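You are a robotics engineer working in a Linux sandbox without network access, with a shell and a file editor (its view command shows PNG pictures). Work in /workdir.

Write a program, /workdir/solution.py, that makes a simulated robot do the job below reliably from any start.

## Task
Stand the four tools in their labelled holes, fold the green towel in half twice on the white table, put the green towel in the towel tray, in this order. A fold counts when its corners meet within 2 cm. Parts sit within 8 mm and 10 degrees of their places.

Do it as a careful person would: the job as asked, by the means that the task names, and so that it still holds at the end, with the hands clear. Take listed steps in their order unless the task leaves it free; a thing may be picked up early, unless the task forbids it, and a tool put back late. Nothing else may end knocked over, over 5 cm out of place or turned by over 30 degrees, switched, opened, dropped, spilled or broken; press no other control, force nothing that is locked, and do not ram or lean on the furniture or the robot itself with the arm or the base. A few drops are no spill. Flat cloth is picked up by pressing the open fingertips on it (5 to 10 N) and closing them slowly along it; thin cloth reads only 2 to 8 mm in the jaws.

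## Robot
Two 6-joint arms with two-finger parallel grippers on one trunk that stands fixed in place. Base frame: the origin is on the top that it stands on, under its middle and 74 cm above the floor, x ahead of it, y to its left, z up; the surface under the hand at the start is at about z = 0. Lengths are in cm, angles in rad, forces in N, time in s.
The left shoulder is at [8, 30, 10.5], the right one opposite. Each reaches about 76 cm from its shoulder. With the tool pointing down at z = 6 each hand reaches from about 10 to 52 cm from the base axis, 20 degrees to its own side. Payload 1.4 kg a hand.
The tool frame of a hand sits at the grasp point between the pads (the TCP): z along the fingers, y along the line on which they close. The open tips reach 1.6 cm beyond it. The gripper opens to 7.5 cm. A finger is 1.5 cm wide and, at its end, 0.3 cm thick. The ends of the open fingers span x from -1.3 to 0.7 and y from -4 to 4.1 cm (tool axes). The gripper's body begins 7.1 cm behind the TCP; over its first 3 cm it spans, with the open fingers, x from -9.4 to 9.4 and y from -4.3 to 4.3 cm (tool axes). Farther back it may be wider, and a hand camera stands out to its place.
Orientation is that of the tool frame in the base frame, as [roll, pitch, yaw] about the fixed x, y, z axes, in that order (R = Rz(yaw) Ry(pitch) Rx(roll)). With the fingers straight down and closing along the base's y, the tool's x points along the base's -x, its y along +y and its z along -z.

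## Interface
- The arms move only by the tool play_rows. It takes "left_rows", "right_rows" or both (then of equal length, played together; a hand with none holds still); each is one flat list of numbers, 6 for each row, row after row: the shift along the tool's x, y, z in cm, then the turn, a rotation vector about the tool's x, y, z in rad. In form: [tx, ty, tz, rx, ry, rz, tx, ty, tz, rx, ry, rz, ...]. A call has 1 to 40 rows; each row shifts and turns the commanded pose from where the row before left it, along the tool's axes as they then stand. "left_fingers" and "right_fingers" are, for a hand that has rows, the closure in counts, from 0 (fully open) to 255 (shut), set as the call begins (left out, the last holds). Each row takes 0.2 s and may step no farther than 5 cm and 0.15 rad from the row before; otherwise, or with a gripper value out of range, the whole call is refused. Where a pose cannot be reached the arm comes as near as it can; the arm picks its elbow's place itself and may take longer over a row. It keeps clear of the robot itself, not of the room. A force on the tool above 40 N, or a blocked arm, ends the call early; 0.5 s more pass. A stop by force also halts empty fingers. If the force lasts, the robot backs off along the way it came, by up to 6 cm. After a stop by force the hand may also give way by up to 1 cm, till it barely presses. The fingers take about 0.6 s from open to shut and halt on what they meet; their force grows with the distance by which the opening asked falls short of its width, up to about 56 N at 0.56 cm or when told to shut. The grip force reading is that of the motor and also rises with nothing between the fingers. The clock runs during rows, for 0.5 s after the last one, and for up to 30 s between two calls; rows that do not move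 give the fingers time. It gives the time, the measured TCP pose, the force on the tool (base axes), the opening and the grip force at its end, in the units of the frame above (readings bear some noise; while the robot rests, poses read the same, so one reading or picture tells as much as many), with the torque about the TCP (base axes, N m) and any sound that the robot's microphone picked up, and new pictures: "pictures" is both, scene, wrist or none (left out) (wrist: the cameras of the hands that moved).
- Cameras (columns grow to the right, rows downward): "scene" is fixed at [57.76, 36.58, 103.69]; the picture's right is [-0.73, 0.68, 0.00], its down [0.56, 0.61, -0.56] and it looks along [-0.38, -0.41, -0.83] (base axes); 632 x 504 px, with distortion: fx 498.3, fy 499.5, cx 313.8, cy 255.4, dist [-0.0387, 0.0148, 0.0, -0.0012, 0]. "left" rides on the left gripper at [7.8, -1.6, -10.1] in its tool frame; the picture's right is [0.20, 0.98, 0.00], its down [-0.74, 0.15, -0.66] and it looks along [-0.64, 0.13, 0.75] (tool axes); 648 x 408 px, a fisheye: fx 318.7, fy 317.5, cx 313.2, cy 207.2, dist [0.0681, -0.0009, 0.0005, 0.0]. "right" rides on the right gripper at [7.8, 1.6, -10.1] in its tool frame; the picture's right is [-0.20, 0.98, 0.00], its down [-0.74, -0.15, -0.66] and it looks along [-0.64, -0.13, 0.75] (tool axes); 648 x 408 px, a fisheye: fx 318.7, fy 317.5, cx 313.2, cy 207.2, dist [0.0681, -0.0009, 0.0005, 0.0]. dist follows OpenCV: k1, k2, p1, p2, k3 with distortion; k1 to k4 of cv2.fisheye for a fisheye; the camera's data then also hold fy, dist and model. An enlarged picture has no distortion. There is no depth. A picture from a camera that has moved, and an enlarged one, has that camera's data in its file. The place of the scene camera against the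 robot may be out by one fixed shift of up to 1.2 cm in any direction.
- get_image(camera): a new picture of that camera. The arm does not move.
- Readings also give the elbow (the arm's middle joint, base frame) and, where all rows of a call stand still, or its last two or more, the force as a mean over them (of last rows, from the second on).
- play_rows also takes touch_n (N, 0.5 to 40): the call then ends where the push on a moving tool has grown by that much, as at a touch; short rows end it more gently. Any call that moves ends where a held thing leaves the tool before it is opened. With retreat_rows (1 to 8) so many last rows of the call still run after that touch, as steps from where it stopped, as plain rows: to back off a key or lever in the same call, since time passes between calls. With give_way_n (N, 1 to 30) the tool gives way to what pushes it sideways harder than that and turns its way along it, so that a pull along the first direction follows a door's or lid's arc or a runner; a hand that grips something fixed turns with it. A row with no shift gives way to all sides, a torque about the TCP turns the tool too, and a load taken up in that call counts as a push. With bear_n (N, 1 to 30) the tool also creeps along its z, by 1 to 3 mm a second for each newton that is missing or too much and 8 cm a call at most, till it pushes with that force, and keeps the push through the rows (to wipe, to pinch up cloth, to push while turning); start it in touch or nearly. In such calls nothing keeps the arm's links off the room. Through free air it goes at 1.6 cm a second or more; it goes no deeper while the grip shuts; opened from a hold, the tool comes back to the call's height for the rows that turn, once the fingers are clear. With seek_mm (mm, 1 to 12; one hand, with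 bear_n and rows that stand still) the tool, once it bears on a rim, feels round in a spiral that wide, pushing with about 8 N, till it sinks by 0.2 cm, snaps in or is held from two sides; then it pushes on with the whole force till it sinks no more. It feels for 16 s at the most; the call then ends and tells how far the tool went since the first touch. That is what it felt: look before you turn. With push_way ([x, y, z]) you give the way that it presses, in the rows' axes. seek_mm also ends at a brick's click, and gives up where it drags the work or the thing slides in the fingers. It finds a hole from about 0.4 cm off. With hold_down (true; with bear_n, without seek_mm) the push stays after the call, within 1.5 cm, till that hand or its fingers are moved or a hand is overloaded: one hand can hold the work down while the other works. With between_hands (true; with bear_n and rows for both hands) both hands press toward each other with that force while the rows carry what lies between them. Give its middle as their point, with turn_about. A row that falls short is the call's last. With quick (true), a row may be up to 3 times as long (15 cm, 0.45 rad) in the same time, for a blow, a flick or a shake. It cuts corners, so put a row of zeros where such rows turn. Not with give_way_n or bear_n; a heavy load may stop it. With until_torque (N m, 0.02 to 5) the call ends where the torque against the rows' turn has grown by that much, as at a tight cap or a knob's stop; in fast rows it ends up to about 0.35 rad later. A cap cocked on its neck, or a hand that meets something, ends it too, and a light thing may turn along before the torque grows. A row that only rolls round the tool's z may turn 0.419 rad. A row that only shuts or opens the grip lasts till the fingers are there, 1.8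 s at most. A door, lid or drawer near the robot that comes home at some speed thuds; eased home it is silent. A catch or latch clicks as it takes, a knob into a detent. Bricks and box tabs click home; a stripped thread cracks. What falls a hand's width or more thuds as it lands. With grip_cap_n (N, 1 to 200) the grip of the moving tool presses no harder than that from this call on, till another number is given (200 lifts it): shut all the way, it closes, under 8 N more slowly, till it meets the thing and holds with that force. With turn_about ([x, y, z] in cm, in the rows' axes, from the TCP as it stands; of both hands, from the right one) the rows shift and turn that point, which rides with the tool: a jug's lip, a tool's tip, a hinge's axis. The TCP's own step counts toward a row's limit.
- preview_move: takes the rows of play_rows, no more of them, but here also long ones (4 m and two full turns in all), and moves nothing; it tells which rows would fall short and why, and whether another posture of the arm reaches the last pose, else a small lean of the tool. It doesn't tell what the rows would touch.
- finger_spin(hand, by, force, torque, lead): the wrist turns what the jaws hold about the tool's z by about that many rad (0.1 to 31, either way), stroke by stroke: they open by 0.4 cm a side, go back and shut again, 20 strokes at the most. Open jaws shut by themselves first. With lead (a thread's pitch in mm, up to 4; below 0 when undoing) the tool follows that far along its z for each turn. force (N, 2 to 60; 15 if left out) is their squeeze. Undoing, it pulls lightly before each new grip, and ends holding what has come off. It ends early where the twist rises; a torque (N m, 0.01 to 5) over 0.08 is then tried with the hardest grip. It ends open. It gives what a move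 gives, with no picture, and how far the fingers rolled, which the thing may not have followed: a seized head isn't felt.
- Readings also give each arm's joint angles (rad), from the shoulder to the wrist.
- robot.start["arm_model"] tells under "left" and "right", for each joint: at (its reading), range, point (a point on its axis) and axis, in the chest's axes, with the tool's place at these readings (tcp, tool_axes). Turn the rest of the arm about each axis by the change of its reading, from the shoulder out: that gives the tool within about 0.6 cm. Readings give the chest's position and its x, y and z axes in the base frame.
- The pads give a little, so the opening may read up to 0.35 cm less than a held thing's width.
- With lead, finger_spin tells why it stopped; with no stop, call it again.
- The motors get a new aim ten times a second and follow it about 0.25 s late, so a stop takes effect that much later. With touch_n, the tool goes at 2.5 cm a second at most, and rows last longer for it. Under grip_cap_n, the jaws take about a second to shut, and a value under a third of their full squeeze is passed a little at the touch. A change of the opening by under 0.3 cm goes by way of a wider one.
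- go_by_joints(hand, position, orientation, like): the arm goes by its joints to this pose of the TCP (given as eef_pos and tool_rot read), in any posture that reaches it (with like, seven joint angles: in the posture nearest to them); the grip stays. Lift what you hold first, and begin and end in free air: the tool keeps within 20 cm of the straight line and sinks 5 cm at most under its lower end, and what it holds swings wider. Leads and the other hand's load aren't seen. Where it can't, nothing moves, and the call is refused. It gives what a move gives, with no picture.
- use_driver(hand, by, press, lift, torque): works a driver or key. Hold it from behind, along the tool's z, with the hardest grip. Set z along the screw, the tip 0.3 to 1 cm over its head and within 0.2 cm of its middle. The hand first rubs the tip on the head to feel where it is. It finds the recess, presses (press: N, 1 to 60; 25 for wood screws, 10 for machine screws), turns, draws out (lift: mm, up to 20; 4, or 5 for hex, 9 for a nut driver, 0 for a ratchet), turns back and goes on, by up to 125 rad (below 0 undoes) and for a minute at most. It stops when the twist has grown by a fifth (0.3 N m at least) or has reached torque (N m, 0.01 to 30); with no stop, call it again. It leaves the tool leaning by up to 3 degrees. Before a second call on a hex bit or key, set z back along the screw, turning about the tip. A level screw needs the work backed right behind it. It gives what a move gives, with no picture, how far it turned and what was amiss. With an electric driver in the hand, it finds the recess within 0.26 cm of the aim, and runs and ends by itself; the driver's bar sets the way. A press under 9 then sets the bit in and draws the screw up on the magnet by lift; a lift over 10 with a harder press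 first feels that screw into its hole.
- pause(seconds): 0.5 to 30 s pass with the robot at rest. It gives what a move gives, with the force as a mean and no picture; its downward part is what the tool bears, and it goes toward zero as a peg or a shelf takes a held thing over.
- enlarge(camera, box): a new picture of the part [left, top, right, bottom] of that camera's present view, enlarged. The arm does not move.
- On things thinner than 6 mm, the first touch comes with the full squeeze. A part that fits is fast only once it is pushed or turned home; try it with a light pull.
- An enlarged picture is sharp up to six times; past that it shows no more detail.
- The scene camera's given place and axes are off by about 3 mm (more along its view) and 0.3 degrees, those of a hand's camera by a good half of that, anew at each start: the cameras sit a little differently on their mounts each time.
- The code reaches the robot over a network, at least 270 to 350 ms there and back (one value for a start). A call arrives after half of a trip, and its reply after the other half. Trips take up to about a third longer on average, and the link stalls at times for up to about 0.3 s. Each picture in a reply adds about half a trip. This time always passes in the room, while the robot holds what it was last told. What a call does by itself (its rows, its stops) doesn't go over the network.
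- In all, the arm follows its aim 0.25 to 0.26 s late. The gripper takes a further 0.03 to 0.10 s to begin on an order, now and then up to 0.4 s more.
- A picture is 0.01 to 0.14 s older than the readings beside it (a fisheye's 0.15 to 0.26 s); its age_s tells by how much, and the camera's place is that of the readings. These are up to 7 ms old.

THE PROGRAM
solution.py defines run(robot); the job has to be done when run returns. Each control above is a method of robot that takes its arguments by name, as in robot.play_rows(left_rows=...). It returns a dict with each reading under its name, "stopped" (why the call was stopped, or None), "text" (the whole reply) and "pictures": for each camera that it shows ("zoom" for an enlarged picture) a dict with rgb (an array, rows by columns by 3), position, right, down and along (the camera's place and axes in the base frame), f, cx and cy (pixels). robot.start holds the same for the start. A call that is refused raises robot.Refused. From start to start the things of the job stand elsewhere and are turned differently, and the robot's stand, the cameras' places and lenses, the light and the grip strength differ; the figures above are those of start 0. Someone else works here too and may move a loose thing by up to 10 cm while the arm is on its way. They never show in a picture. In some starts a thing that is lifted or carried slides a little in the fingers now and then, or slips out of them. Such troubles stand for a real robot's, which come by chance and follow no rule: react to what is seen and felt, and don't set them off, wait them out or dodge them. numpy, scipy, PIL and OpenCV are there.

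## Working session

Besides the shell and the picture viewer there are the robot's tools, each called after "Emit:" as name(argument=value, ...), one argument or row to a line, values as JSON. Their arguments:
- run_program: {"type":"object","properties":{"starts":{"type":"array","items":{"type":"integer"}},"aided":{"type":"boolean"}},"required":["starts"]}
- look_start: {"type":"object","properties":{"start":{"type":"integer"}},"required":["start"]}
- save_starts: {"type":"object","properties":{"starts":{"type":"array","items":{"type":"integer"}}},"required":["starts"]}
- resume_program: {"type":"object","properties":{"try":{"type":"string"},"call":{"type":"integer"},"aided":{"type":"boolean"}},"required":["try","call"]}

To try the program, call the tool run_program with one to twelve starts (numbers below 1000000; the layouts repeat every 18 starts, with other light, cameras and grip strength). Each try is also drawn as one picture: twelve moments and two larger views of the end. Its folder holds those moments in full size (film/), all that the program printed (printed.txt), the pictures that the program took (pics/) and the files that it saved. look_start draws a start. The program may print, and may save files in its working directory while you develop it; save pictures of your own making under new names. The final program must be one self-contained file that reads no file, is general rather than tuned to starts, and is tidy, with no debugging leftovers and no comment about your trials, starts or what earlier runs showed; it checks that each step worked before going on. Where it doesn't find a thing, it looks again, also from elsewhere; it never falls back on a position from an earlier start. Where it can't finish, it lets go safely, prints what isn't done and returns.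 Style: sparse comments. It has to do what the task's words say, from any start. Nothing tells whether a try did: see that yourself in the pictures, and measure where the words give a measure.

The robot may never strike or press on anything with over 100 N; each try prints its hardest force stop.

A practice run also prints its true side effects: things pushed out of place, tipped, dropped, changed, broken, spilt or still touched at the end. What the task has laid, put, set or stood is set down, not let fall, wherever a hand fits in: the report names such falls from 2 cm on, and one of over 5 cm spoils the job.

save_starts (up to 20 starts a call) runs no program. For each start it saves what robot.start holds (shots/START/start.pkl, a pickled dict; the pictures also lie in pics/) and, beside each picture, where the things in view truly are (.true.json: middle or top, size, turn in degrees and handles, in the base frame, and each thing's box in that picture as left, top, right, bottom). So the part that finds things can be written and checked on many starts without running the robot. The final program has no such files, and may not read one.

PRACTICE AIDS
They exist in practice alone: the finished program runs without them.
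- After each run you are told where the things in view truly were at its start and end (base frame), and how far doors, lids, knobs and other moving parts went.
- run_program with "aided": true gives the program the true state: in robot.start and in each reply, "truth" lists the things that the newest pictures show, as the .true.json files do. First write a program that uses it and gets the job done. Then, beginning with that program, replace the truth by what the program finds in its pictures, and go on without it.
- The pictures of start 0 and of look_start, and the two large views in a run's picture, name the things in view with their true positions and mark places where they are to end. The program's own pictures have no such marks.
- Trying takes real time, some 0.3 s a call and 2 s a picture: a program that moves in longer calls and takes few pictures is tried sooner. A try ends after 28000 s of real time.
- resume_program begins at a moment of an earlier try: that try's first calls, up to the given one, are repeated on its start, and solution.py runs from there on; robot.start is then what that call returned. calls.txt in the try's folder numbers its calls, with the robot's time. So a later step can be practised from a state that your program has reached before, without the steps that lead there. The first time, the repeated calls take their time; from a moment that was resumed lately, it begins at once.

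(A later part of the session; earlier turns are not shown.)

```bash
cd /workdir && cat src/00_head.py src/20_arm.py src/50_tools.py
```

```text
"""Stands four tools in their rack, folds the towel twice and lays it in its tray. Lengths are in cm, angles in rad."""
from contextlib import suppress
from itertools import combinations, product, takewhile

import cv2
import numpy as np
from scipy import ndimage
from scipy.optimize import least_squares
from scipy.spatial.distance import cdist
from scipy.spatial.transform import Rotation
from scipy.stats import siegelslopes

AHEAD, UP = np.array([1.0, 0.0, 0.0]), np.array([0.0, 0.0, 1.0])


class Failed(Exception):
    """A step did not work out."""


def vec(*values):
    return np.array(values, float)


def norm(v):
    return float(np.linalg.norm(v))


def unit(v):
    v = np.asarray(v, float)
    return v / np.maximum(np.linalg.norm(v, axis=-1, keepdims=True), 1e-9)


def at(xy, z):
    return vec(xy[0], xy[1], z)


def heading(angle):
    return vec(np.cos(angle), np.sin(angle), 0)


def bearing(v):
    return float(np.arctan2(v[1], v[0]))


def wrap(angle, period=2 * np.pi):
    return (angle + period / 2) % period - period / 2


def turn(rotvec):
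    return cv2.Rodrigues(np.asarray(rotvec, float))[0]


def rotvec(matrix):
    return Rotation.from_matrix(matrix).as_rotvec()


class Pose:
    def __init__(self, pos, rot):
        self.pos, self.rot = np.array(pos, float), np.array(rot, float)

    def moved(self, shift):
        return Pose(self.pos + shift, self.rot)

    def raised(self, height):
        return self.moved(UP * height)

    def turned(self, rotation, about):
        return Pose(about + rotation @ (self.pos - about), rotation @ self.rot)

    def to_world(self, points):
        return np.asarray(points, float) @ self.rot.T + self.pos

    def to_local(self, points):
        return (np.asarray(points, float) - self.pos) @ self.rot

    def toward(self, other, part):
        swing = turn(part * rotvec(self.rot.T @ other.rot))
        return Pose(self.pos + part * (other.pos - self.pos), self.rot @ swing)

    def angle_to(self, other):
        return float(np.arccos(np.clip((np.sum(self.rot * other.rot) - 1) / 2, -1, 1)))


def pointing(yaw, tilt=0.0):
    """Fingers down and tipped forward by tilt, the hand camera looking along yaw."""
    return turn(UP * yaw) @ turn([0, -tilt, 0]) @ np.diag([-1.0, 1.0, -1.0])


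class Kinematics:
    """Joints: base yaw, shoulder, elbow and wrist pitch, wrist yaw, roll."""

    UPPER_ARM, FOREARM, FOREARM_BEND, WRIST = 26.4, np.hypot(24.5, 6.0), np.arctan2(6.0, 24.5), 7.4
    SHOULDER, STRAIGHTEST_ELBOW, STIFFNESS = vec(2.0, 10.5), -0.8, 8000.0
    WRIST_TO_TCP = vec(4.4, 0.0, 16.63)
    LEVEL_TOOL = np.array([[0.0, 0, 1], [0, 1, 0], [-1, 0, 0]])
    USED = [0, 1, 3, 4, 5, 6]
    ZERO = vec(0, 0, np.pi / 2, 0, np.pi / 2, 0)

    def __init__(self, model):
        self.base = at(model["point"][0], 0.0)
        self.side, sense = np.sign(self.base[1]), np.sign(model["axis"][0][2])
        self.sign = vec(sense, 1, 1, 1, sense, sense)
        self.low, self.high = np.sort([self.from_reading(end) for end in np.transpose(model["range"])], 0)
        self.low[2] = max(self.low[2], self.STRAIGHTEST_ELBOW)

    def from_reading(self, angles):
        return (np.asarray(angles, float)[self.USED] - self.ZERO) * self.sign

    def chain(self, q):
        """Shoulder, elbow, wrist pitch joint and wrist centre."""
        slopes = [np.pi / 2 - q[1], self.FOREARM_BEND - q[1] - q[2], -q[1] - q[2] - q[3]]
        links = vec(self.UPPER_ARM, self.FOREARM, self.WRIST)[:, None] * np.c_[np.cos(slopes), np.sin(slopes)]
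        plane = np.cumsum(np.vstack([self.SHOULDER, links]), 0)
        return self.base + plane[:, :1] * heading(q[0]) + plane[:, 1:] * UP

    def forward(self, q):
        rot = turn(UP * q[0]) @ turn([0, sum(q[1:4]), 0]) @ turn(-UP * q[4]) @ turn([q[5], 0, 0]) @ self.LEVEL_TOOL
        return Pose(self.chain(q)[-1] + rot @ self.WRIST_TO_TCP, rot)

    def inverse(self, pose):
        wrist = pose.pos - pose.rot @ self.WRIST_TO_TCP - self.base
        yaw = bearing(wrist)
        m = turn(-UP * yaw) @ pose.rot @ self.LEVEL_TOOL.T
        pitch = np.arctan2(-m[2, 0], m[0, 0])
        reach = vec(norm(wrist[:2]), wrist[2]) - self.SHOULDER - self.WRIST * vec(np.cos(pitch), -np.sin(pitch))
        a, b, c = self.UPPER_ARM, self.FOREARM, norm(reach)
        if not 3 < c < a + b:
            return None
        shoulder = np.pi / 2 - bearing(reach) - np.arccos((a * a + c * c - b * b) / (2 * a * c))
        elbow = np.pi / 2 + self.FOREARM_BEND - np.arccos((a * a + b * b - c * c) / (2 * a * b))
        return vec(yaw, shoulder, elbow, pitch - shoulder - elbow, -np.arcsin(np.clip(m[1, 0], -1, 1)),
                   np.arctan2(-m[1, 2], m[1, 1]))

    def margin(self, pose):
        """Radians left to the nearest joint limit; below zero the pose is out of reach."""
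        q = self.inverse(pose)
        return -1.0 if q is None else float(min((q - self.low).min(), (self.high - q).min()))

    def eased(self, pose, spare=0.05, pivot=(0, 0, 0), level=(0, 0, 0)):
        """The pose, tipped outward just enough to be within reach and little along the direction to be kept level."""
        outward = heading(bearing(pose.to_world(-self.WRIST_TO_TCP) - self.base))
        axis = unit(np.cross(outward - 0.6 * (outward @ level) * np.asarray(level), UP))
        for angle in np.arange(0, 1.9, 0.035):
            tipped = pose.turned(turn(axis * angle), pose.to_world(pivot))
            if self.margin(tipped) >= spare:
                return tipped
        return None

    def braced(self, pose, force):
        """What to command so that the soft shoulder and elbow hold the pose while it presses down with this force."""
        q = self.inverse(pose)
        levers = (pose.pos - self.chain(q)[:2]) @ heading(q[0])
        return self.forward(q + np.r_[0, force * levers / self.STIFFNESS, 0, 0, 0])

    def sweep(self, start, goal):
        """Poses along the straight way of the joints, both ends included."""
        count = int(max(norm(goal.pos - start.pos) / 2.0, start.angle_to(goal) / 0.1)) + 2
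        return [self.forward(q) for q in np.linspace(self.inverse(start), self.inverse(goal), count)]


PAD = vec(-0.3, 0, 0)
TOOL_GRIP_N = 45
HOLE_SEARCH = [(0, 0), (0, 0), (-0.35, 0), (0.35, 0), (0, 0.3), (0, -0.3), (-0.7, 0), (0.7, 0),
               (-0.4, 0.35), (0.4, -0.35), (0.4, 0.35), (-0.4, -0.35), (-1.05, 0), (1.05, 0)]


def aligning(a, b):
    """The least rotation that takes direction a to direction b."""
    axis = np.cross(a, b)
    return turn(unit(axis) * np.arctan2(norm(axis), a @ b))


def tool_in_hand(pose, hand):
    return Pose(hand.to_local(pose.pos), hand.rot.T @ pose.rot)


def hand_holding(pose, held):
    rot = pose.rot @ held.rot.T
    return Pose(pose.pos - rot @ held.pos, rot)


def load_of(tool, held):
    heights = np.linspace(tool.radius, tool.length - tool.radius, 7)
    return held.to_world(heights[:, None] * UP), np.full(len(heights), tool.radius)


def upright_at(point):
    return [Pose(point, turn(UP * yaw)) for yaw in np.radians(np.arange(0, 360, 10))]


class TopGrip:
    """Takes a standing tool from above."""

    def __init__(self, tool, yaw, tilt, cost):
        self.tool, self.yaw, self.tilt, self.cost = tool, yaw, tilt, cost
        self.jaws, self.rise = 2 * tool.radius + 2.4, tool.length - tool.grip + 3.2

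    def pose(self, where, tilt=None):
        rot = pointing(self.yaw, self.tilt if tilt is None else tilt)
        return Pose(where.to_world(self.tool.grip * UP) - rot @ PAD, rot)


class SideGrip:
    """Takes a lying tool, the fingers slanting toward its foot (or its head if reversed), tips just off the table."""

    def __init__(self, tool, along, tilt, cost, lean=0.0, reverse=False):
        self.tool, self.along, self.tilt, self.cost, self.lean, self.reverse = tool, along, tilt, cost, lean, reverse
        self.jaws, self.rise = 2 * tool.radius + 2.2, tool.radius + 3.8

    def pose(self, where, tilt=None):
        yaw = bearing(where.rot[:, 2]) + (0 if self.reverse else np.pi)
        rot = turn(self.lean * where.rot[:, 2]) @ pointing(yaw, self.tilt if tilt is None else tilt)
        tips = where.to_world((self.along + 0.4) * UP) - UP * min(self.tool.radius - 0.1 - 2 * abs(self.lean), 1.2)
        return Pose(tips - min((rot @ vec(x, 0, z) for x, z, _ in FINGER[:2]), key=lambda tip: tip[2]), rot)


class Transfer:
    """A way to move a tool: the grip, the hand's pose at the far end and the least room at either end."""

    def __init__(self, grip=None, goal=None, room=-9.0, score=-99.0):
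        self.grip, self.goal, self.room, self.score = grip, goal, room, score


def best_of(transfers):
    return max(transfers, key=lambda transfer: transfer.score, default=Transfer())


class ToolJob:
    def __init__(self, rig):
        self.rig, self.arm = rig, rig.right
        self.rack, self.loose, self.placed, self.held = None, {}, {}, None
        self.handled, self.sightings, self.failures = [], [], dict.fromkeys(TOOLS, 0)

    def others(self, tool=None):
        return {other: pose for other, pose in {**self.loose, **self.placed}.items() if other is not tool}

    def obstacles(self, without=None):
        found = [rod(pose.to_world(0.5 * UP), pose.to_world((tool.length - tool.radius + 0.2) * UP), tool.radius)
                 for tool, pose in self.others(without).items()]
        return found + ([] if self.rack is None else [block(self.rack, RACK_SOLIDS[1][0])])

    def space(self, opening, without=None, held=None):
        return Space(self.arm, self.obstacles(without), opening, held and load_of(without, held))

    def mouth(self, tool):
        return self.rack.to_world(HOLES[tool.hole])

    def views(self):
        """Pictures of the table with the doubt in their camera's place, the handiest first."""
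        for middle, half in (((29, -41), (20, 21)), ((28, 5), (22, 28)), ((0, -45), (16, 18))):
            spots = Map(np.subtract(middle, half), np.add(middle, half), 5.0).points(2)
            self.rig.stand_aside(self.arm, spots, self.obstacles())
            yield self.rig.zoom(box_corners(at(middle, 5), at(half, 5))), 0.0
        for view in self.rig.look_around(self.arm, self.obstacles()):
            yield view, 0.5

    def survey(self):
        """Finds the rack and every tool that is not yet in its hole."""
        self.loose = {}
        for view, doubt in self.views():
            for tool in [tool for tool in (CLEANER, GLUE, NEEDLES, BRUSH) if tool not in self.others()]:
                seat = self.rack and Pose(self.mouth(tool) - HOLE_DEPTH * UP, np.eye(3))
                if seat and tool in self.handled and stands_in_hole(view, tool, seat, self.others()):
                    self.placed[tool] = seat
                elif (pose := find_tool(view, tool, self.others(), doubt, self.rack)) is not None:
                    self.loose[tool] = pose
            self.rack = self.rack or find_rack(view, self.others(), doubt)
            if self.rack is not None and len(self.others()) == len(TOOLS):
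                break
        note("survey", {t.name: (p.to_world([0, 0, t.length / 2]), round(np.degrees(bearing(p.rot[:, 2])) + 90)) for t, p in self.loose.items()}, [t.name for t in self.placed])
        if self.rack is None:
            raise Failed("the rack is not to be seen")

    def room_to_pick(self, grip):
        grasp = grip.pose(self.loose[grip.tool])
        if min(self.arm.margin(grasp), self.arm.margin(grasp.raised(grip.rise))) < 0.04:
            return -9.0
        space = self.space(grip.jaws, grip.tool)
        return min(space.room(grasp.raised(height)) for height in (0, 2, grip.rise))

    def best_goal(self, tool, held, places, roll=0.0):
        """The best hand pose that brings the held tool to one of the places."""
        space, options = self.space(2 * tool.radius + 1.6, tool), []
        for place in places:
            goal = hand_holding(place, held)
            depth = HOLE_DEPTH if place.pos[2] > HOLE_DEPTH else 0
            spare = min(self.arm.margin(goal.raised(height)) for height in (-depth, 1))
            if spare > 0.03:
                room = min(space.room(goal.raised(height)) for height in (0.2 - depth, -depth / 3, 1.5))
                score = min(room, 1.5) + 3 * min(spare, 0.12) - 0.2 * abs(self.arm.inverse(goal)[5] - roll)
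                if not is_standing(place):
                    score -= abs(wrap(bearing(-place.rot[:, 2]) - bearing(goal.pos - self.arm.base)))
                options.append(Transfer(None, goal, room, score))
        return best_of(options)

    def plan(self, groups, places):
        """The best transfer by the roomiest grip of any of the groups."""
        options = []
        for grips in groups:
            room, grip = max(((min(self.room_to_pick(grip), 1.6), grip) for grip in grips),
                             key=lambda option: option[0] - option[1].cost)
            if room > 0:
                where = self.loose[grip.tool]
                grasp = grip.pose(where)
                end = self.best_goal(grip.tool, tool_in_hand(where, grasp), places, self.arm.inverse(grasp)[5])
                options.append(Transfer(grip, end.goal, min(room, end.room), room - grip.cost + end.score))
        return best_of(options)

    def free_spots(self, tool):
        spots = [vec(x, y, 0) for x in range(28, 41, 4) for y in range(-48, -23, 4)]
        towel = find_towel(self.rig.scene)
        gaps = self.obstacles(tool) + [lambda spot: -towel.depth(spot)] * bool(towel)
        return sorted(spots, key=lambda spot: 0.1 * norm(spot - [34, -38, 0]) - min(12, *(g(spot) for g in gaps)))[:2]

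    def standing_places(self, tool):
        return [place for spot in self.free_spots(tool) for place in upright_at(spot)]

    def lying_places(self, tool):
        spot = self.free_spots(tool)[0] + tool.radius * UP
        inward = bearing(self.arm.base - spot) + np.linspace(-1.5, 1.5, 11)
        return [lying(spot - tool.length / 2 * heading(direction), direction) for direction in inward]

    def plan_upright(self, tool):
        """Into its hole, or first onto the table for a fallen tool that can stand there."""
        where = self.loose[tool]
        if is_standing(where):
            outward = bearing(where.pos - self.arm.base)
            groups = [[TopGrip(tool, outward + off, tilt, 0.4 * abs(off) + 1.5 * tilt)
                       for off in np.radians(np.arange(-90, 91, 15))] for tilt in (0, 0.15, 0.3, 0.45)]
        else:
            spots = (4.8, 5.5) if tool is BRUSH else (tool.grip - 0.7,)
            groups = [[SideGrip(tool, along, tilt, 0.7 - tilt)] for tilt in (0.68, 0.6, 0.52, 0.4) for along in spots]
        direct = is_standing(where) or tool is BRUSH
        return self.plan(groups, upright_at(self.mouth(tool)) if direct else self.standing_places(tool))

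    def plan_clearing(self, tool):
        """To a spot where the hand has room to take the lying tool at a slant."""
        ways = list(product((0.45, 0.3, 0.6, 0.15), (0, 0.25, -0.2, 0.5), (0, 0.14, -0.14)))
        groups = [[SideGrip(tool, tool.length * part, tilt, abs(tilt) + abs(part - 0.45) + 2 * abs(lean), lean, reverse)
                   for part, tilt, lean in ways] for reverse in (False, True)]
        return self.plan(groups, self.lying_places(tool))

    def sight_hole(self, tool, entry):
        """Where the hole is by this posture's own readings, which err alike each time."""
        above, jaws = self.arm.eased(entry.raised(1.0), 0.02), 2 * tool.radius + 2.2
        self.rig.travel(self.space(max(jaws, self.arm.opening)), above, jaws=jaws)
        self.rig.settle({self.arm: above}, 0.5)
        view = self.rig.hand_view(self.arm)
        guess, spread, blurs = self.rack, vec(0.8, 0.8, 0.5, 0.03, 0.03, 0.05), (14, 8, 4, 2)
        for hand, rack in self.sightings:
            if hand.angle_to(above) < 0.9:
                guess, spread, blurs = rack, vec(0.2, 0.2, 0.1, 0.006, 0.006, 0.012), (7, 3)
        swing = guess.rot @ self.rack.rot.T
        cue = rack_cue(view, {other: Pose(guess.to_world(self.rack.to_local(pose.pos)), swing @ pose.rot)
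                              for other, pose in self.others().items()})
        rack = fit_pose([cue], guess, spread, blurs)
        found = {other.hole: find_hole(view, rack, other.hole, 0.7) for other in TOOLS if other not in self.placed}
        holes = [hole for hole, (centre, contrast) in found.items()
                 if contrast > 0.35 and view.shows(view.project(centre), 22)]
        if holes:
            marks = Landmarks(view, HOLES[holes], view.project([found[hole][0] for hole in holes]))
            rack = fit_pose([cue, marks], guess, spread, (3,), start=rack)
        mouth, contrast = find_hole(view, rack, tool.hole)
        note("hole", tool.name, holes, mouth - self.mouth(tool), mouth - rack.to_world(HOLES[tool.hole]), np.degrees(rack.rot[:2, 2]), contrast, np.round(cue.agreement(rack), 2))
        if contrast < 0.25 and cue.agreement(rack)[0] < 0.92:
            self.sightings = []
            raise Failed(f"the hole for the {tool.name} is not to be seen")
        self.sightings.append((above, rack))
        return mouth, unit(mouth - view.pos), unit(UP + rack.rot[:, 2])

    def pick(self, grip):
        rig, arm, tool = self.rig, self.arm, grip.tool
        where = self.loose[tool]
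        lookouts = [arm.eased(grip.pose(where, tilt).raised(grip.rise), 0.02) for tilt in (0.25, grip.tilt)]
        space = self.space(max(arm.opening, grip.jaws))
        steeper = grip.tilt > 0.35 and lookouts[0] is not None and space.room(lookouts[0]) > 1.5
        rig.travel(space, lookouts[0 if steeper else 1], jaws=grip.jaws, rest=1)
        seen = find_tool(rig.hand_view(arm), tool, self.others(tool), 0.5, self.rack, where.rot[:, 2])
        note("seen", tool.name, seen and (seen.to_world(tool.grip * UP) - where.to_world(tool.grip * UP), np.degrees(seen.rot[:, 2] - where.rot[:, 2])))
        if seen is None or norm(seen.pos - where.pos) > 2.5 or seen.rot[:, 2] @ where.rot[:, 2] < 0.95:
            raise Failed(f"the {tool.name} is no longer where it was")
        grasp = grip.pose(seen)
        if is_standing(where):
            rig.go(arm, grasp.raised(grip.rise - 0.5), grasp.raised(1.0), step=1.2, touch_n=12)
            rig.settle({arm: grasp}, 0.12)
        else:
            rig.go(arm, grasp.raised(grip.rise - 1.5), grasp.raised(1.0), step=1.2)
            rig.settle({arm: grasp.raised(1.0)}, 0.15)
            if rig.go(arm, grasp.raised(-2.0 if tool.radius < 1.2 else 0), step=0.2, touch_n=4)["stopped"]:
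                note("table at", arm.pose.pos - grasp.pos, arm.force)
                seen = seen.raised(arm.pose.pos[2] - grasp.pos[2])
        self.handled.append(tool)
        rig.go(arm, arm.pose, jaws=0, grip_cap_n=TOOL_GRIP_N, rest=6)
        note("gripped", arm.opening, arm.pose.pos - grasp.pos, arm.force)
        self.check_hold(tool)
        held, width = tool_in_hand(seen, arm.pose), arm.opening
        rig.go(arm, arm.pose.raised(3), step=1.0, rest=2)
        if arm.opening < width - 0.2:
            rig.go(arm, arm.pose.raised(-3), step=0.25, touch_n=4)
            raise Failed(f"the {tool.name} has slid in the fingers")
        self.held = held
        del self.loose[tool]

    def holds(self, tool):
        return abs(self.arm.opening + 0.1 - 2 * tool.radius) < 0.55

    def check_hold(self, tool):
        if not self.holds(tool):
            raise Failed(f"the {tool.name} is not in the fingers")

    def sight_held(self, tool):
        """Looks at how the tool sits in the fingers, which centre it between them."""
        self.check_hold(tool)
        view, hand, held = self.rig.hand_view(self.arm), self.arm.pose, self.held
        slanted = held.rot[2, 2] > -0.8
        pinch = held.to_local(vec(0, 0, 1) if slanted else PAD)[2]
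        pivot = held.to_world(pinch * UP)
        guess = held.turned(aligning(held.rot[:, 2], unit(held.rot[:, 2] * [1, 0, 1])), pivot).moved([0, -pivot[1], 0])
        view.pos, view.rot = guess.to_local(hand.to_local(view.pos)), guess.rot.T @ hand.rot.T @ view.rot
        cue = tool_cue(view, tool, np.zeros(3), {})
        spread = [0, 0.15, 0.2, 0, 0.03, 0.05] if slanted else [0.2, 0.2, 0.2, 0.015, 0.015, 0]
        seen = fit_tool(cue, Pose(np.zeros(3), np.eye(3)), pinch, spread, (10, 5, 2.5, 1.5))
        note("held", guess.pos, seen.pos, np.degrees(seen.rot[:2, 2]), np.round(cue.agreement(seen), 2))
        self.held = Pose(guess.to_world(seen.pos), guess.rot @ seen.rot) if cue.agreement(seen)[0] > 0.6 else guess

    def carry(self, tool, goal):
        self.check_hold(tool)
        self.rig.travel(self.space(self.arm.opening, tool, self.held), self.arm.eased(goal, 0.02), step=2.5, rest=1)

    def plumb(self, rot, foot, normal=UP):
        """The hand's pose, turned about as rot, with the held tool upright and its foot at this point."""
        rot = aligning(rot @ self.held.rot[:, 2], normal) @ rot
        return Pose(foot - rot @ self.held.pos, rot)

    def insert(self, tool, rot, mouth, sight, normal):
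        """A camera is least sure along its line of sight; where the foot meets the rack, that doubt is settled."""
        rig, arm = self.rig, self.arm
        self.carry(tool, self.plumb(rot, mouth + 2.2 * UP))
        across = unit(rot[:, 1] * [1, 1, 0])
        for attempt, (ahead, aside) in enumerate(HOLE_SEARCH):
            if attempt % 6 < 2:
                self.sight_held(tool)
            entry = self.plumb(rot, mouth + ahead * np.cross(across, UP) + aside * across, normal)
            if attempt == 0:
                rig.go(arm, arm.eased(entry.moved(1.5 * normal), 0.01), entry.moved(0.8 * normal), step=0.6, swing=0.05)
            rig.settle({arm: entry.moved(0.8 * normal)})
            rig.go(arm, arm.pose.moved(-(HOLE_DEPTH + 2.5) * normal), step=0.3, touch_n=8)
            depth = (entry.pos - arm.pose.pos) @ normal
            note("lowered", depth, arm.force, arm.opening, truth_of(tool))
            if attempt == 0 and depth < 1.6:
                mouth = mouth - sight * depth / (sight @ normal)
            elif 0.7 < depth < HOLE_DEPTH - 0.5:
                rig.go(arm, arm.pose, rest=10, bear_n=8, push_way=(-normal @ arm.pose.rot).tolist())
                depth = (entry.pos - arm.pose.pos) @ normal
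                note("pushed", depth, arm.pose.pos - entry.pos, arm.force, arm.opening, truth_of(tool))
            self.check_hold(tool)
            if depth > HOLE_DEPTH - 1.0:
                return
            rig.go(arm, arm.eased(arm.pose.moved((max(depth, 0) + 0.9) * normal), 0.01), step=0.6, rest=1)
        raise Failed(f"the {tool.name} does not go into its hole")

    def let_go(self):
        rig, arm = self.rig, self.arm
        self.held = None
        rig.go(arm, arm.pose, jaws=min(arm.opening + 1.6, FULL_OPENING), rest=3)
        away = UP if arm.pose.rot[2, 2] < -0.75 else unit(0.3 * UP - arm.pose.rot[:, 2])
        path = [arm.eased(arm.pose.moved(distance * away), 0.02) for distance in (1.2, 2.4, 3.6)]
        rig.go(arm, arm.pose, *takewhile(bool, path), step=1.5)

    def set_down(self, tool, goal):
        self.carry(tool, goal.raised(2.0))
        if is_standing(Pose(goal.pos, goal.rot @ self.held.rot)):
            foot = goal.to_world(self.held.pos)
            self.sight_held(tool)
            goal = self.plumb(goal.rot, foot)
            self.rig.go(self.arm, goal.raised(1.5), step=0.6, swing=0.05)
        self.rig.go(self.arm, goal.raised(-1.8), step=0.25, touch_n=4)
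        note("set down", self.arm.pose.pos - goal.pos, truth_of(tool))
        self.let_go()

    def free_hand(self, tool):
        """Sets down what is still in the fingers: on a free spot or, failing that, right where it is."""
        if self.held is not None and self.holds(tool):
            ends = [] if tool is BRUSH else [self.best_goal(tool, self.held, self.standing_places(tool))]
            if not ends or ends[0].room < 0.3:
                ends.append(self.best_goal(tool, self.held, self.lying_places(tool)))
            with suppress(Failed):
                if best_of(ends).goal is not None:
                    return self.set_down(tool, best_of(ends).goal)
            self.rig.go(self.arm, self.arm.pose.raised(-self.arm.pose.pos[2]), step=0.4, touch_n=4)
        self.let_go()

    def choose(self):
        """Tools on the rack come first, then standing ones, since they are in the way of the others."""
        def rank(tool):
            where = self.loose[tool]
            return self.failures[tool] // 2, where.pos[2] < RACK_TOP, not is_standing(where), tool is BRUSH

        plans = {}
        for tool in [tool for tool in TOOLS if tool in self.loose and rank(tool) == min(map(rank, self.loose))]:
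            plans[tool] = self.plan_upright(tool)
            if plans[tool].room > 0.9:
                break
        return max(plans.items(), key=lambda item: item[1].room)

    def advance(self, tool, plan):
        standing = is_standing(self.loose[tool])
        note("plan", tool.name, plan.room, plan.grip and {k: round(v, 2) for k, v in vars(plan.grip).items() if k != "tool"}, plan.goal and self.arm.inverse(plan.goal))
        direct = standing or tool is BRUSH
        if not standing and plan.room < (0.9 if self.handled.count(tool) % 3 < 2 else 0.1):
            clearing = self.plan_clearing(tool)
            note("clearing", clearing.room, clearing.grip and {k: round(v, 2) for k, v in vars(clearing.grip).items() if k != "tool"})
            if clearing.room > plan.room:
                plan, direct = clearing, False
        if plan.room < 0.1:
            raise Failed(f"there is no room to move the {tool.name}")
        if not direct:
            self.pick(plan.grip)
            return self.set_down(tool, plan.goal)
        hole = self.sight_hole(tool, plan.goal)
        self.pick(plan.grip)
        self.insert(tool, plan.goal.rot, *hole)
        seat = Pose(self.arm.pose.to_world(self.held.pos), self.arm.pose.rot @ self.held.rot)
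        self.let_go()
        if not stands_in_hole(self.rig.hand_view(self.arm), tool, seat, self.others()):
            self.loose[tool] = seat
            raise Failed(f"the {tool.name} does not seem to stand in its hole")
        self.placed[tool] = Pose(self.mouth(tool) - HOLE_DEPTH * UP, aligning(seat.rot[:, 2], UP) @ seat.rot)

    def run(self):
        for _ in range(20):
            if len(self.placed) < len(TOOLS):
                self.survey()
            if not self.loose or min(self.failures[tool] for tool in self.loose) >= 5:
                break
            tool, plan = self.choose()
            try:
                self.advance(tool, plan)
            except Failed as problem:
                print("Trying again:", problem)
                self.failures[tool] += 1
                self.free_hand(tool)

    def undone(self):
        return [f"the {tool.name} is not in its hole" for tool in TOOLS if tool not in self.placed]
```

View /workdir/runs/073_start131/film.png

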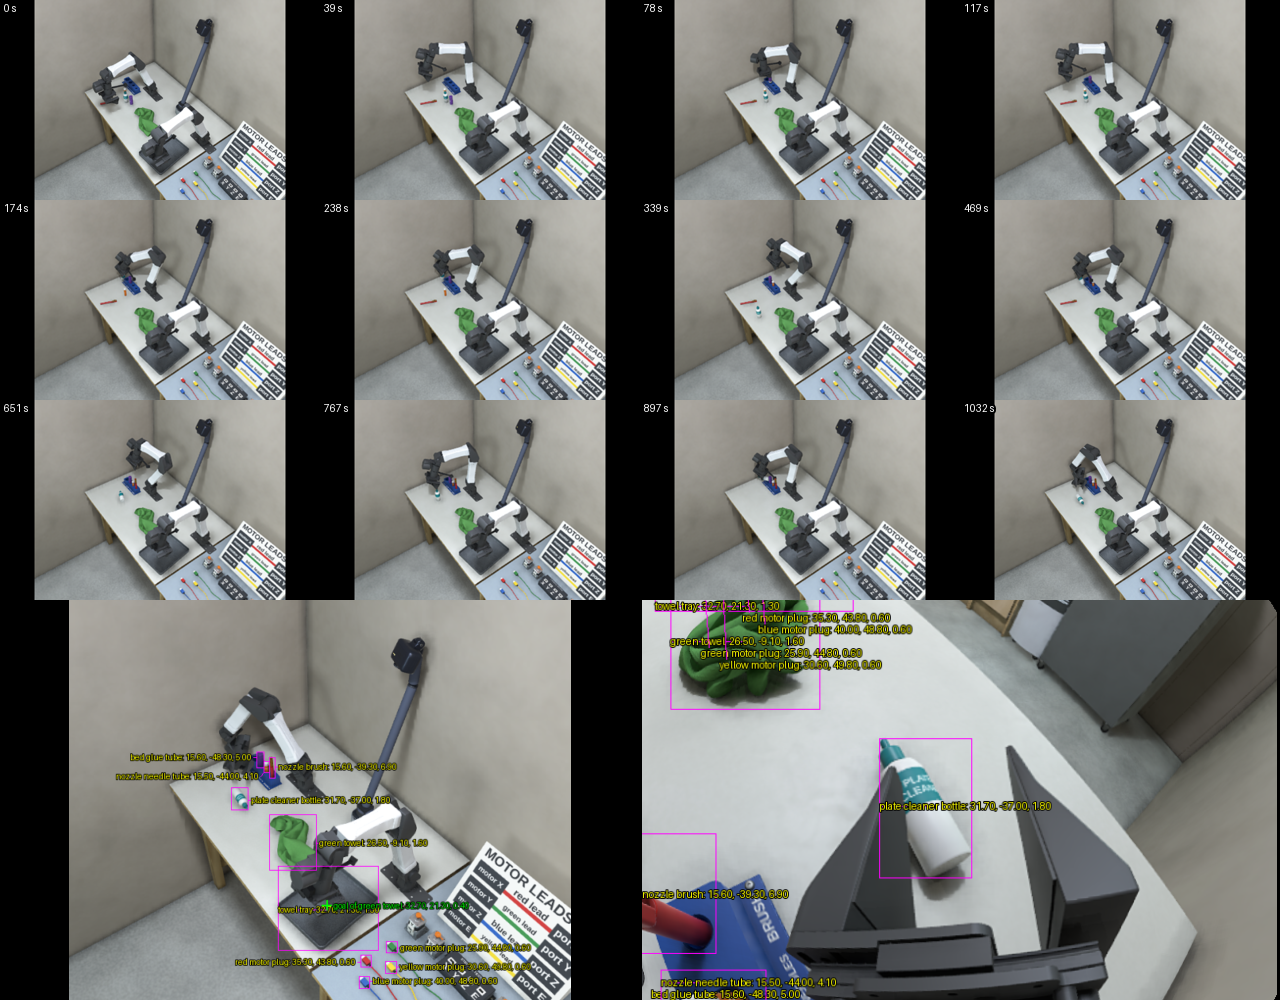

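```bash
cd /workdir && ls runs/073_start131 runs/073_start131/pics | head -80; head -c 1500 runs/073_start131/calls.txt; echo; sed -n 50,125p runs/073_start131/calls.txt | cut -c1-220
```

```text
runs/073_start131:
calls.txt
film
film.png
pics
printed.txt
solution.py

runs/073_start131/pics:
000_left.json
000_left.png
000_right.json
000_right.png
000_scene.json
000_scene.png
002_scene.json
002_scene.png
004_zoom.json
004_zoom.png
006_zoom.json
006_zoom.png
009_zoom.json
009_zoom.png
011_right.json
011_right.png
014_right.json
014_right.png
017_right.json
017_right.png
019_right.json
019_right.png
022_right.json
022_right.png
025_right.json
025_right.png
028_right.json
028_right.png
031_right.json
031_right.png
039_right.json
039_right.png
049_right.json
049_right.png
052_zoom.json
052_zoom.png
053_zoom.json
053_zoom.png
056_zoom.json
056_zoom.png
058_right.json
058_right.png
061_right.json
061_right.png
064_right.json
064_right.png
066_right.json
066_right.png
069_right.json
069_right.png
071_right.json
071_right.png
074_right.json
074_right.png
076_right.json
076_right.png
084_right.json
084_right.png
092_right.json
092_right.png
122_right.json
122_right.png
129_right.json
129_right.png
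159_right.json
159_right.png
165_right.json
165_right.png
174_right.json
174_right.png
180_zoom.json
1 1.6 s play_rows
2 2.1 s get_image
3 7.0 s play_rows
4 7.4 s enlarge
5 9.2 s enlarge
6 17.2 s play_rows
7 17.6 s enlarge
8 22.0 s play_rows
9 22.4 s get_image
10 25.0 s play_rows
11 25.3 s get_image
12 29.4 s play_rows
13 29.8 s get_image
14 33.1 s play_rows
15 33.6 s get_image
16 38.9 s play_rows
17 39.3 s get_image
18 44.3 s play_rows
19 44.6 s get_image
20 49.6 s play_rows
21 50.1 s get_image
22 55.2 s play_rows
23 55.7 s get_image
24 58.8 s play_rows
25 60.0 s play_rows
26 62.9 s play_rows
27 64.8 s play_rows
28 71.8 s play_rows
29 72.3 s get_image
30 74.5 s play_rows
31 75.6 s play_rows
32 76.8 s play_rows
33 77.8 s play_rows
34 82.5 s play_rows
35 84.4 s play_rows
36 86.2 s play_rows
37 86.6 s get_image
38 90.5 s play_rows
39 91.0 s enlarge
40 92.3 s enlarge
41 95.6 s play_rows
42 96.0 s enlarge
43 100.6 s play_rows
44 101.0 s get_image
45 103.6 s play_rows
46 104.0 s get_image
47 108.1 s play_rows
48 108.5 s get_image
49 111.8 s play_rows
50 112.2 s get_image
51 117.4 s play_rows
52 117.8 s get_image
53 122.8 s play_rows
54 123.2 s get_image
55 126.8 s play_rows
56 127.2 s get_image
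57 131.8 s play_rows
58 132.2 s get_image
59 136.8 s play_rows
60 137.9 s play_rows
61 140.9 s play_rows
62 142.8 s play_rows
63 146.9 s play_rows
64 147.3 s get_image
65 149.6 s play_rows
66 150.7 s play_rows
67 151.8 s play_rows
68 152.9 s play_rows
69 155.8 s play_rows
70 157.6 s play_rows
71 158.0 s get_image
72 159.4 s play_rows
73 160.5 s play_rows
74 161.6 s play_rows
75 164.9 s pla
50 112.2 s get_image
51 117.4 s play_rows
52 117.8 s get_image
53 122.8 s play_rows
54 123.2 s get_image
55 126.8 s play_rows
56 127.2 s get_image
57 131.8 s play_rows
58 132.2 s get_image
59 136.8 s play_rows
60 137.9 s play_rows
61 140.9 s play_rows
62 142.8 s play_rows
63 146.9 s play_rows
64 147.3 s get_image
65 149.6 s play_rows
66 150.7 s play_rows
67 151.8 s play_rows
68 152.9 s play_rows
69 155.8 s play_rows
70 157.6 s play_rows
71 158.0 s get_image
72 159.4 s play_rows
73 160.5 s play_rows
74 161.6 s play_rows
75 164.9 s play_rows
76 166.6 s play_rows
77 167.7 s play_rows
78 168.8 s play_rows
79 170.0 s play_rows
80 173.7 s play_rows
81 175.4 s play_rows
82 176.5 s play_rows
83 177.6 s play_rows
84 178.7 s play_rows
85 181.7 s play_rows
86 183.4 s play_rows
87 184.6 s play_rows
88 185.7 s play_rows
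89 186.8 s play_rows
90 190.2 s play_rows
91 192.0 s play_rows
92 193.1 s play_rows
93 194.3 s play_rows
94 195.3 s play_rows
95 198.7 s play_rows
96 200.4 s play_rows
97 200.8 s get_image
98 202.3 s play_rows
99 203.5 s play_rows
100 204.6 s play_rows
101 208.6 s play_rows
102 210.3 s play_rows
103 210.6 s get_image
104 212.2 s play_rows
105 213.3 s play_rows
106 214.4 s play_rows
107 217.3 s play_rows
108 219.0 s play_rows
109 220.1 s play_rows
110 221.2 s play_rows
111 222.3 s play_rows
112 226.0 s play_rows
113 227.8 s play_rows
114 228.9 s play_rows
115 230.0 s play_rows
116 231.2 s play_rows
117 234.1 s play_rows
118 235.8 s play_rows
119 236.9 s play_rows
120 238.0 s play_rows
121 239.1 s play_rows
122 241.7 s play_rows
123 243.3 s play_rows
124 244.4 s play_rows
125 245.5 s play_rows
```

```bash
cd /workdir && cat src/30_rig.py src/40_things.py; cat dev/e26.py; cat build.py
```

```text
class Arm(Kinematics):
    def __init__(self, name, start):
        super().__init__(start["arm_model"][name])
        self.name = name
        self.read(start)

    def read(self, reply):
        if self.name + "_eef_pos" not in reply:
            return
        rot = Rotation.from_euler("xyz", reply[self.name + "_tool_rot"]).as_matrix()
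        self.pose = Pose(reply[self.name + "_eef_pos"], rot)
        self.joints = self.from_reading(reply[self.name + "_joint angles"])
        self.force = np.array(reply.get(self.name + "_mean force", reply[self.name + "_ft_force"]), float)
        self.torque = np.array(reply[self.name + "_torque"], float)
        self.opening = reply[self.name + "_gripper_width"]


class Rig:
    """The robot, with moves given as poses in the base frame."""

    def __init__(self, robot):
        self.robot = robot
        self.left, self.right = Arm("left", robot.start), Arm("right", robot.start)
        self.arms = (self.left, self.right)
        self.scene = View(robot.start["pictures"]["scene"])

    def call(self, control, **arguments):
        try:
            reply = getattr(self.robot, control)(**arguments)
        except self.robot.Refused as refusal:
            raise Failed(refusal) from refusal
        for arm in self.arms:
            arm.read(reply)
        return reply

    def move(self, paths, step=3.0, swing=0.13, jaws=None, rest=0, **options):
        """Plays one list of poses for each moving arm, at most step cm and swing rad a row."""
        poses = {arm: [arm.pose] for arm in paths}
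        for goals in zip(*paths.values()):
            legs = [(poses[arm], poses[arm][-1], goal) for arm, goal in zip(paths, goals)]
            count = int(max(max(norm(b.pos - a.pos) / step, a.angle_to(b) / swing) for _, a, b in legs)) + 1
            for track, a, b in legs:
                track.extend(a.toward(b, (i + 1) / count) for i in range(count))
        rows = {arm: [[*a.to_local(b.pos), *rotvec(a.rot.T @ b.rot)] for a, b in zip(track, track[1:])]
                + [[0.0] * 6] * rest for arm, track in poses.items()}
        for first in range(0, len(next(iter(rows.values()))), 40):
            for arm in paths:
                options[arm.name + "_rows"] = np.round(rows[arm][first:first + 40], 5).ravel().tolist()
                if jaws is not None:
                    opening = jaws[arm] if isinstance(jaws, dict) else jaws
                    options[arm.name + "_fingers"] = int(round(255 * (1 - opening / FULL_OPENING)))
            reply = self.call("play_rows", **options)
            if reply["stopped"]:
                break
        return reply

    def go(self, arm, *poses, **options):
        return self.move({arm: poses}, **options)

    def lift(self, arms, height, **options):
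        paths = {arm: [arm.eased(arm.pose.raised(part * height)) or arm.pose for part in (0.5, 1)] for arm in arms}
        self.move(paths, **options)

    def settle(self, goals, within=0.08, tries=3):
        """Takes up the lag of the soft joints."""
        for _ in range(tries):
            if max(norm(arm.pose.pos - goal.pos) for arm, goal in goals.items()) > within:
                self.move({arm: [goal] for arm, goal in goals.items()})

    def travel(self, space, goal, **options):
        for _ in range(2):
            reply = self.go(space.arm, *space.route(goal), **options)
            if reply["stopped"]:
                raise Failed(reply["stopped"].split(";")[0])
            if norm(space.arm.pose.pos - goal.pos) < 1.5:
                return
        raise Failed(f"the {space.arm.name} hand did not arrive")

    def hides(self, arm, pose, points):
        """The share of the points that the arm would hide from the scene camera."""
        centres, radii = all_balls(arm, pose)
        return np.mean([(from_segment(centres, point, self.scene.pos) - radii).min() < 1.5 for point in points])

    def stand_aside(self, arm, points, obstacles=(), always=False):
        """Folds the arm up over its base if that shows the scene camera more of the points."""
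        space = Space(arm, obstacles, arm.opening)
        folded = [Pose(arm.base + 15 * heading(yaw) + 18 * UP, pointing(yaw, 0.33)) for yaw in np.linspace(-2, 2, 21)]
        poses = [arm.pose] * (not always) + [pose for pose in folded if space.room(pose) > 2
                                             and not (always and abs(pose.pos[1]) < abs(arm.base[1]) - 1)]
        goal = min(poses, key=lambda pose: self.hides(arm, pose, points) + 0.0003 * norm(pose.pos - arm.pose.pos),
                   default=arm.pose)
        if norm(goal.pos - arm.pose.pos) > 1.5:
            self.travel(space, goal, step=4.0)

    def hand_view(self, arm):
        view = View(self.call("get_image", camera=arm.name)["pictures"][arm.name])
        view.blind = grown(hand_outline(view, arm), 5)
        return view

    def look_around(self, arm, obstacles):
        """The hand's pictures from several places over the table."""
        for yaw, reach in ((-0.6, 22), (-1.1, 18), (0.1, 24), (0.9, 24), (-0.4, 33), (-1.7, 18)):
            lookout = Pose(arm.base + reach * heading(yaw) + 22 * UP, pointing(yaw, 0.4))
            with suppress(Failed):
                if on_table(lookout.pos):
                    self.travel(Space(arm, obstacles), lookout, jaws=FULL_OPENING, rest=1)
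                    yield self.hand_view(arm)

    def scene_view(self):
        return self.from_scene(self.call("get_image", camera="scene")["pictures"]["scene"])

    def zoom(self, points):
        """An enlarged scene picture that holds these points."""
        pixels = np.clip(self.scene.project(points), 0, self.scene.size - 1)
        box = [*np.floor(pixels.min(0)), *np.ceil(pixels.max(0))]
        return self.from_scene(self.call("enlarge", camera="scene", box=[int(v) for v in box])["pictures"]["zoom"])

    def from_scene(self, picture):
        view = View(picture)
        view.pos, view.rot = self.scene.pos, self.scene.rot
        hidden = np.zeros(view.blind.shape, np.uint8)
        for arm in self.arms:
            hidden |= grown(hand_outline(view, arm), view.scale(arm.pose.pos))
            for centre, radius in zip(*all_balls(arm, arm.pose)):
                pixel = np.clip(view.project(centre), -9000, 9000).astype(int)
                cv2.circle(hidden, pixel.tolist(), int((radius + 1) * view.scale(centre)), 1, -1)
        view.blind = hidden > 0
        return view

    def calibrate_scene(self):
        """Corrects the scene camera's place by the arms' drilled base plates and the table's front edge."""
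        view = self.scene_view()
        sightings = [(arm.base, plate_pixel(view, arm.base)) for arm in self.arms]
        pos, rot = view.pos, view.rot

        def errors(x):
            view.pos, view.rot = pos + 0.7 * x[:3], turn(0.004 * x[3:]) @ rot
            return np.concatenate([x] + [(view.project(base) - seen) / 0.4 for base, seen in sightings
                                         if seen is not None])
        errors(least_squares(errors, np.zeros(6)).x)
        view.pos = view.pos - edge_error(view) * AHEAD
        note("scene shift", view.pos - pos, [s is not None for _, s in sightings])
        self.scene = view


def hand_outline(view, arm):
    parts = [finger_points(arm.opening, 1), finger_points(arm.opening, -1), PALM]
    return np.any([view.covered_by(arm.pose.to_world(part)) for part in parts], 0)


def edge_error(view):
    """How much too far ahead the table's front edge appears."""
    area = Map([TABLE_EDGE - 2.5, -35], [TABLE_EDGE + 2.5, 0], 0.05)
    darkening = -np.gradient(ndimage.gaussian_filter1d(np.median(area.picture(view).min(2), 1), 3))
    return area.xy[np.argmax(darkening), 0, 0] - TABLE_EDGE if darkening.max() > 3 else 0.0


def plate_pixel(view, base):
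    def band(image):
        image = image.astype(np.float32)
        return cv2.GaussianBlur(image, (0, 0), 1.5) - cv2.GaussianBlur(image, (0, 0), 4)

    area, slack = Map(base - [8, 14.5, 0], base + [8, 14.5, 0], 0.1), 30
    x, y = np.moveaxis(abs(area.xy - base[:2]), -1, 0)
    light = (x > 3.5) | (y > 10) | (np.hypot(x - 2, abs(y - 7) - 2) < 0.3)
    pattern = (band(light) * (y > 4.3))[slack:-slack, slack:-slack]
    inside = shrunk(area.picture(view, image=np.ones(view.rgb.shape[:2], np.uint8)), 8)
    seen = np.clip(band(np.log(area.picture(view).mean(2) + 10)), -0.2, 0.2) * inside
    _, score, _, (column, row) = cv2.minMaxLoc(cv2.matchTemplate(seen, pattern, cv2.TM_CCORR) / (pattern ** 2).sum())
    return view.project(base + vec(row - slack, column - slack, 0) * area.cell) if score > 0.15 else None


class Tool:
    """Its frame sits in the middle of its foot, z along the tool."""

    def __init__(self, name, colour, radius, length, solids, grip, hole):
        self.name, self.colour, self.radius, self.length = name, colour, radius, length
        self.solids, self.grip, self.hole = solids, grip, hole
        self.points = np.vstack([points for points, _ in solids])
        self.colour_middle = np.mean(next(points for points, coloured in solids if coloured), 0)


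CLEANER = Tool("plate cleaner", "teal", 1.75, 11.6,
               [(lathe((0, 1.5), (0.3, 1.75), (4.15, 1.75)), 0), (lathe((4.15, 1.75), (7.1, 1.75)), 1),
                (lathe((7.1, 1.75), (7.7, 1.7), (8.3, 1.35), (8.7, 0.9)), 0), (lathe((8.7, 0.92), (10.05, 0.92)), 1),
                (lathe((10.05, 0.33), (11.3, 0.33), (11.6, 0.1)), 1)], 7.0, 0)
GLUE = Tool("bed glue", "purple", 1.3, 9.2,
            [(lathe((0, 1.3), (1.4, 1.3)), 0), (lathe((1.4, 1.3), (9.05, 1.3), (9.2, 1.15)), 1)], 7.6, 1)
NEEDLES = Tool("needle tube", "orange", 0.9, 7.4,
               [(lathe((0, 0.75), (0.15, 0.9), (6.35, 0.9)), 1), (lathe((6.35, 0.95), (7.4, 0.95)), 0)], 6.3, 2)
BRUSH = Tool("brush", "red", 0.7, 13.0,
             [(lathe((0, 0.55), (0.15, 0.7), (9.0, 0.7)), 1), (box_corners([-0.35, 0, 11], [0.35, 0.65, 2]), 1),
              (box_corners([0.6, 0, 11.15], [0.6, 0.5, 1.65]), 0)], 7.5, 3)
TOOLS = (NEEDLES, GLUE, CLEANER, BRUSH)

# Rack frame: on the table under the block's middle, x toward the labels, y from the widest hole to the narrowest.
RACK_TOP, HOLE_DEPTH = 3.4, 3.0
HOLES = np.array([[0, y, RACK_TOP] for y in (-6.72, -1.87, 2.63, 7.03)])
HOLE_RADII = (1.9, 1.45, 1.06, 0.86)
RACK_SOLIDS = [(box_corners([0.95, 0, 0.15], [3.38, 9.75, 0.15]), 1),
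               (np.vstack([box_corners([0, 0, RACK_TOP / 2], half + (RACK_TOP / 2,))
                           for half in ((2.4, 8.95), (2.1, 9.25))]), 1)]


def lying(foot, direction):
    along = heading(direction)
    return Pose(foot, np.column_stack([UP, np.cross(along, UP), along]))


def is_standing(pose):
    return pose.rot[2, 2] > 0.7


def hidden_by(view, others, point):
    """What the hand, and those tools that are nearer than the point, may hide."""
    masks = [grown(view.covered_by(pose.to_world(tool.points)), 0.4 * view.scale(pose.pos))
             for tool, pose in others.items() if norm((pose.pos - view.pos)[:2]) < norm((point - view.pos)[:2])]
    return np.any(masks + [view.blind], 0)


def tool_cue(view, tool, point, others):
    scale = view.scale(point)
    mask = grown(colour_mask(view, tool.colour), 2 + 0.1 * scale) & colour_mask(view, tool.colour, 0.6)
    mask = closed(mask, 1 + 0.2 * scale)
    return Silhouette(view, tool.solids, mask, hidden_by(view, others, point) & ~grown(mask, 1))


def fit_tool(cue, guess, height, spread, blurs=(6, 3, 1.5)):
    """Fits the tool's pose, turning it about the point this high on its axis."""
    lift = vec(0, 0, height)
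    shifted = Silhouette(cue.view, [(points - lift, coloured) for points, coloured in cue.solids], cue.mask, cue.hidden)
    pose = fit_pose([shifted], Pose(guess.to_world(lift), guess.rot), spread, blurs)
    return Pose(pose.to_world(-lift), pose.rot)


def wrong_way_round(view, pose):
    """How plainly (0 to 1) the bristles show at the foot of this pose. A brush on its side has no telling outline."""
    ends = (view.covered_by(pose.to_world(lathe((z, 1.4), (z + 3, 1.4)))) for z in (0.5, 9.5))
    foot, head = (colour_mask(view, "yellow", 0.8)[end].sum() / view.scale(pose.pos) ** 2 for end in ends)
    return max(foot - head, 0) / (foot + head + 0.2)


def find_tool(view, tool, others, doubt=0.0, rack=None, likely=UP):
    """The tool's pose on the table or the rack, or None; doubt (cm) is that of the camera's height."""
    best, least = None, 0.6
    for blob in blobs(closed(colour_mask(view, tool.colour), 3) & ~view.blind, 25)[:4]:
        pixels = pixels_of(blob)
        middle = view.on_level(pixels.mean(0), tool.colour_middle[2])
        flat = view.on_level(pixels, RACK_TOP + tool.radius)
        if rack is None or block(rack, RACK_SOLIDS[1][0])(flat.mean(0)) > tool.radius + 0.1:
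            flat = view.on_level(pixels, tool.radius)
        guesses = [] if tool is BRUSH else [Pose(at(middle, 0), np.eye(3))]
        axis = bearing(np.linalg.eigh(np.cov(flat[:, :2].T))[1][:, 1])
        for direction in [axis, axis + np.pi] + ([bearing(likely)] if likely[2] < 0.7 else []):
            guesses.append(lying(flat.mean(0) - tool.colour_middle[2] * heading(direction), direction))
        for guess in guesses:
            scale = view.scale(guess.pos)
            if not on_table(guess.to_world(tool.colour_middle), -3 * doubt) or len(pixels) < 1.5 * scale ** 2:
                continue
            cue = tool_cue(view, tool, guess.pos, others)
            spread = [2, 2, doubt, 0.06 * doubt, 0.06 * doubt, 0 if is_standing(guess) else 0.5]
            pose = fit_tool(cue, guess, tool.length / 2, spread, (0.6 * scale, 0.25 * scale, 1.5))
            overlap, in_sight = cue.agreement(pose)
            score = overlap + 0.08 * pose.rot[:, 2] @ likely - max(0, 0.6 - in_sight)
            if tool is BRUSH:
                score -= 0.4 * wrong_way_round(view, pose)
                note("brush", round(np.degrees(bearing(pose.rot[:, 2]))), overlap, wrong_way_round(view, pose))
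            if score > least and abs(pose.pos[2] - guess.pos[2]) < 3:
                best, least = pose, score
        if least > 0.85:
            break
    return best


def stands_in_hole(view, tool, seat, others):
    cue = tool_cue(view, tool, seat.pos, others)
    sunk, showing = (view.covered_by(seat.to_world(lathe((low, tool.radius + 0.4), (high, tool.radius + 0.4))))
                     for low, high in ((-1, HOLE_DEPTH + 1), (HOLE_DEPTH + 1, tool.length + 1)))
    cue.hidden |= sunk & ~showing
    pose = fit_tool(cue, seat, HOLE_DEPTH, [0.1, 0.1, 0.5, 0.03, 0.03, 0])
    note("in hole?", tool.name, pose.pos - seat.pos, np.degrees(pose.rot[:2, 2]), np.round(cue.agreement(pose), 2))
    return cue.agreement(pose)[0] > 0.55 and norm(pose.pos - seat.pos) < 1.5 and pose.rot[2, 2] > 0.97


def rack_cue(view, others):
    blue = ndimage.binary_fill_holes(closed(colour_mask(view, "blue"), 3))
    unsure = (hsv_of(view)[2] < 0.13) | view.blind
    for tool, pose in others.items():
        unsure |= grown(view.covered_by(pose.to_world(tool.points)), 0.8 * view.scale(pose.pos))
    return Silhouette(view, RACK_SOLIDS, blue, unsure & ~blue)


def hole_contrast(view, rack, hole, shifts):
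    """How much darker it is inside the hole's rim than outside, for each shift of the hole along the rack's top."""
    shade = np.log(cv2.GaussianBlur(view.rgb[..., :2].mean(2).astype(np.float32), (0, 0), 0.7) + 6)
    inner, outer = (view.project(rack.to_world(HOLES[hole] + shifts[:, None] + lathe((0, radius))))
                    for radius in (HOLE_RADII[hole] - 0.14, HOLE_RADII[hole] + 0.04))
    in_sight = sample(colour_mask(view, "blue").astype(np.float32), outer)
    steps = np.tanh((sample(shade, outer) - sample(shade, inner)) / 0.8)
    return (steps * in_sight).mean(1) / np.maximum(in_sight.mean(1), 0.5)


def find_hole(view, rack, hole, slack=0.5):
    steps = np.arange(-slack, slack, 0.025)
    shifts = np.array([[x, y, 0] for x in steps for y in steps])
    contrast = hole_contrast(view, rack, hole, shifts)
    shift = shifts[contrast >= contrast.max() - 0.03].mean(0)
    return rack.to_world(HOLES[hole] + shift), float(contrast.max())


def find_rack(view, others, doubt=0.0):
    cue = rack_cue(view, others)
    for blob in blobs(cue.mask & (hsv_of(view)[1] > 0.4), 200)[:3]:
        flat = view.on_level(pixels_of(blob), RACK_TOP / 2)
        if not on_table(flat.mean(0)):
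            continue
        across = bearing(np.linalg.eigh(np.cov(flat[:, :2].T))[1][:, 0])
        poses = [fit_pose([cue], Pose(at(flat.mean(0), 0), turn(UP * yaw)),
                          [3, 3, doubt, 0.08 * doubt, 0.08 * doubt, 0.3], (10, 6, 3, 1.5))
                 for yaw in (across, across + np.pi)]
        scores = [np.mean([find_hole(view, pose, hole, 0.3)[1] for hole in range(len(HOLES))]) for pose in poses]
        pose = poses[int(np.argmax(scores))]
        note("rack", pose.pos, np.round(scores, 2), cue.agreement(pose)[0])
        if cue.agreement(pose)[0] > 0.8 and max(scores) > 0.1:
            return pose
    return None


MAX_HUNTS = 6; MAX_REAL = 1800; VERBOSE = False
import glob,sys,re
# build.py final | build.py dev [experiment file]
src=''.join(open(f).read() for f in sorted(glob.glob('/workdir/src/*.py')))
if sys.argv[1]=='final':
    src=''.join(l for l in src.splitlines(True) if not re.match(r'\s*note\(',l) and not l.rstrip().endswith('#DEV'))
    src=src.rstrip()+'\n'
else:
    src+=open('/workdir/dev/log.py').read()
    if len(sys.argv)>2: src+='\n'+open(sys.argv[2]).read()
    src+='''
_run = run
def run(robot):
    global ROBOT
    ROBOT = Logged(robot); t = _tm.time()
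    import contextlib
    with open('notes.txt', 'w', buffering=1) as f, contextlib.redirect_stdout(f):
        try: pick_variant(); _run(ROBOT)
        except Stop: print('STOPPED')
        finally: print('END', *spread4(), 'real time %.0f cpu %.0f' % (_tm.time() - t, _tm.process_time()))
    print(spread4()[-1])
'''
compile(src,'solution.py','exec')
open('/workdir/solution.py','w').write(src)
```

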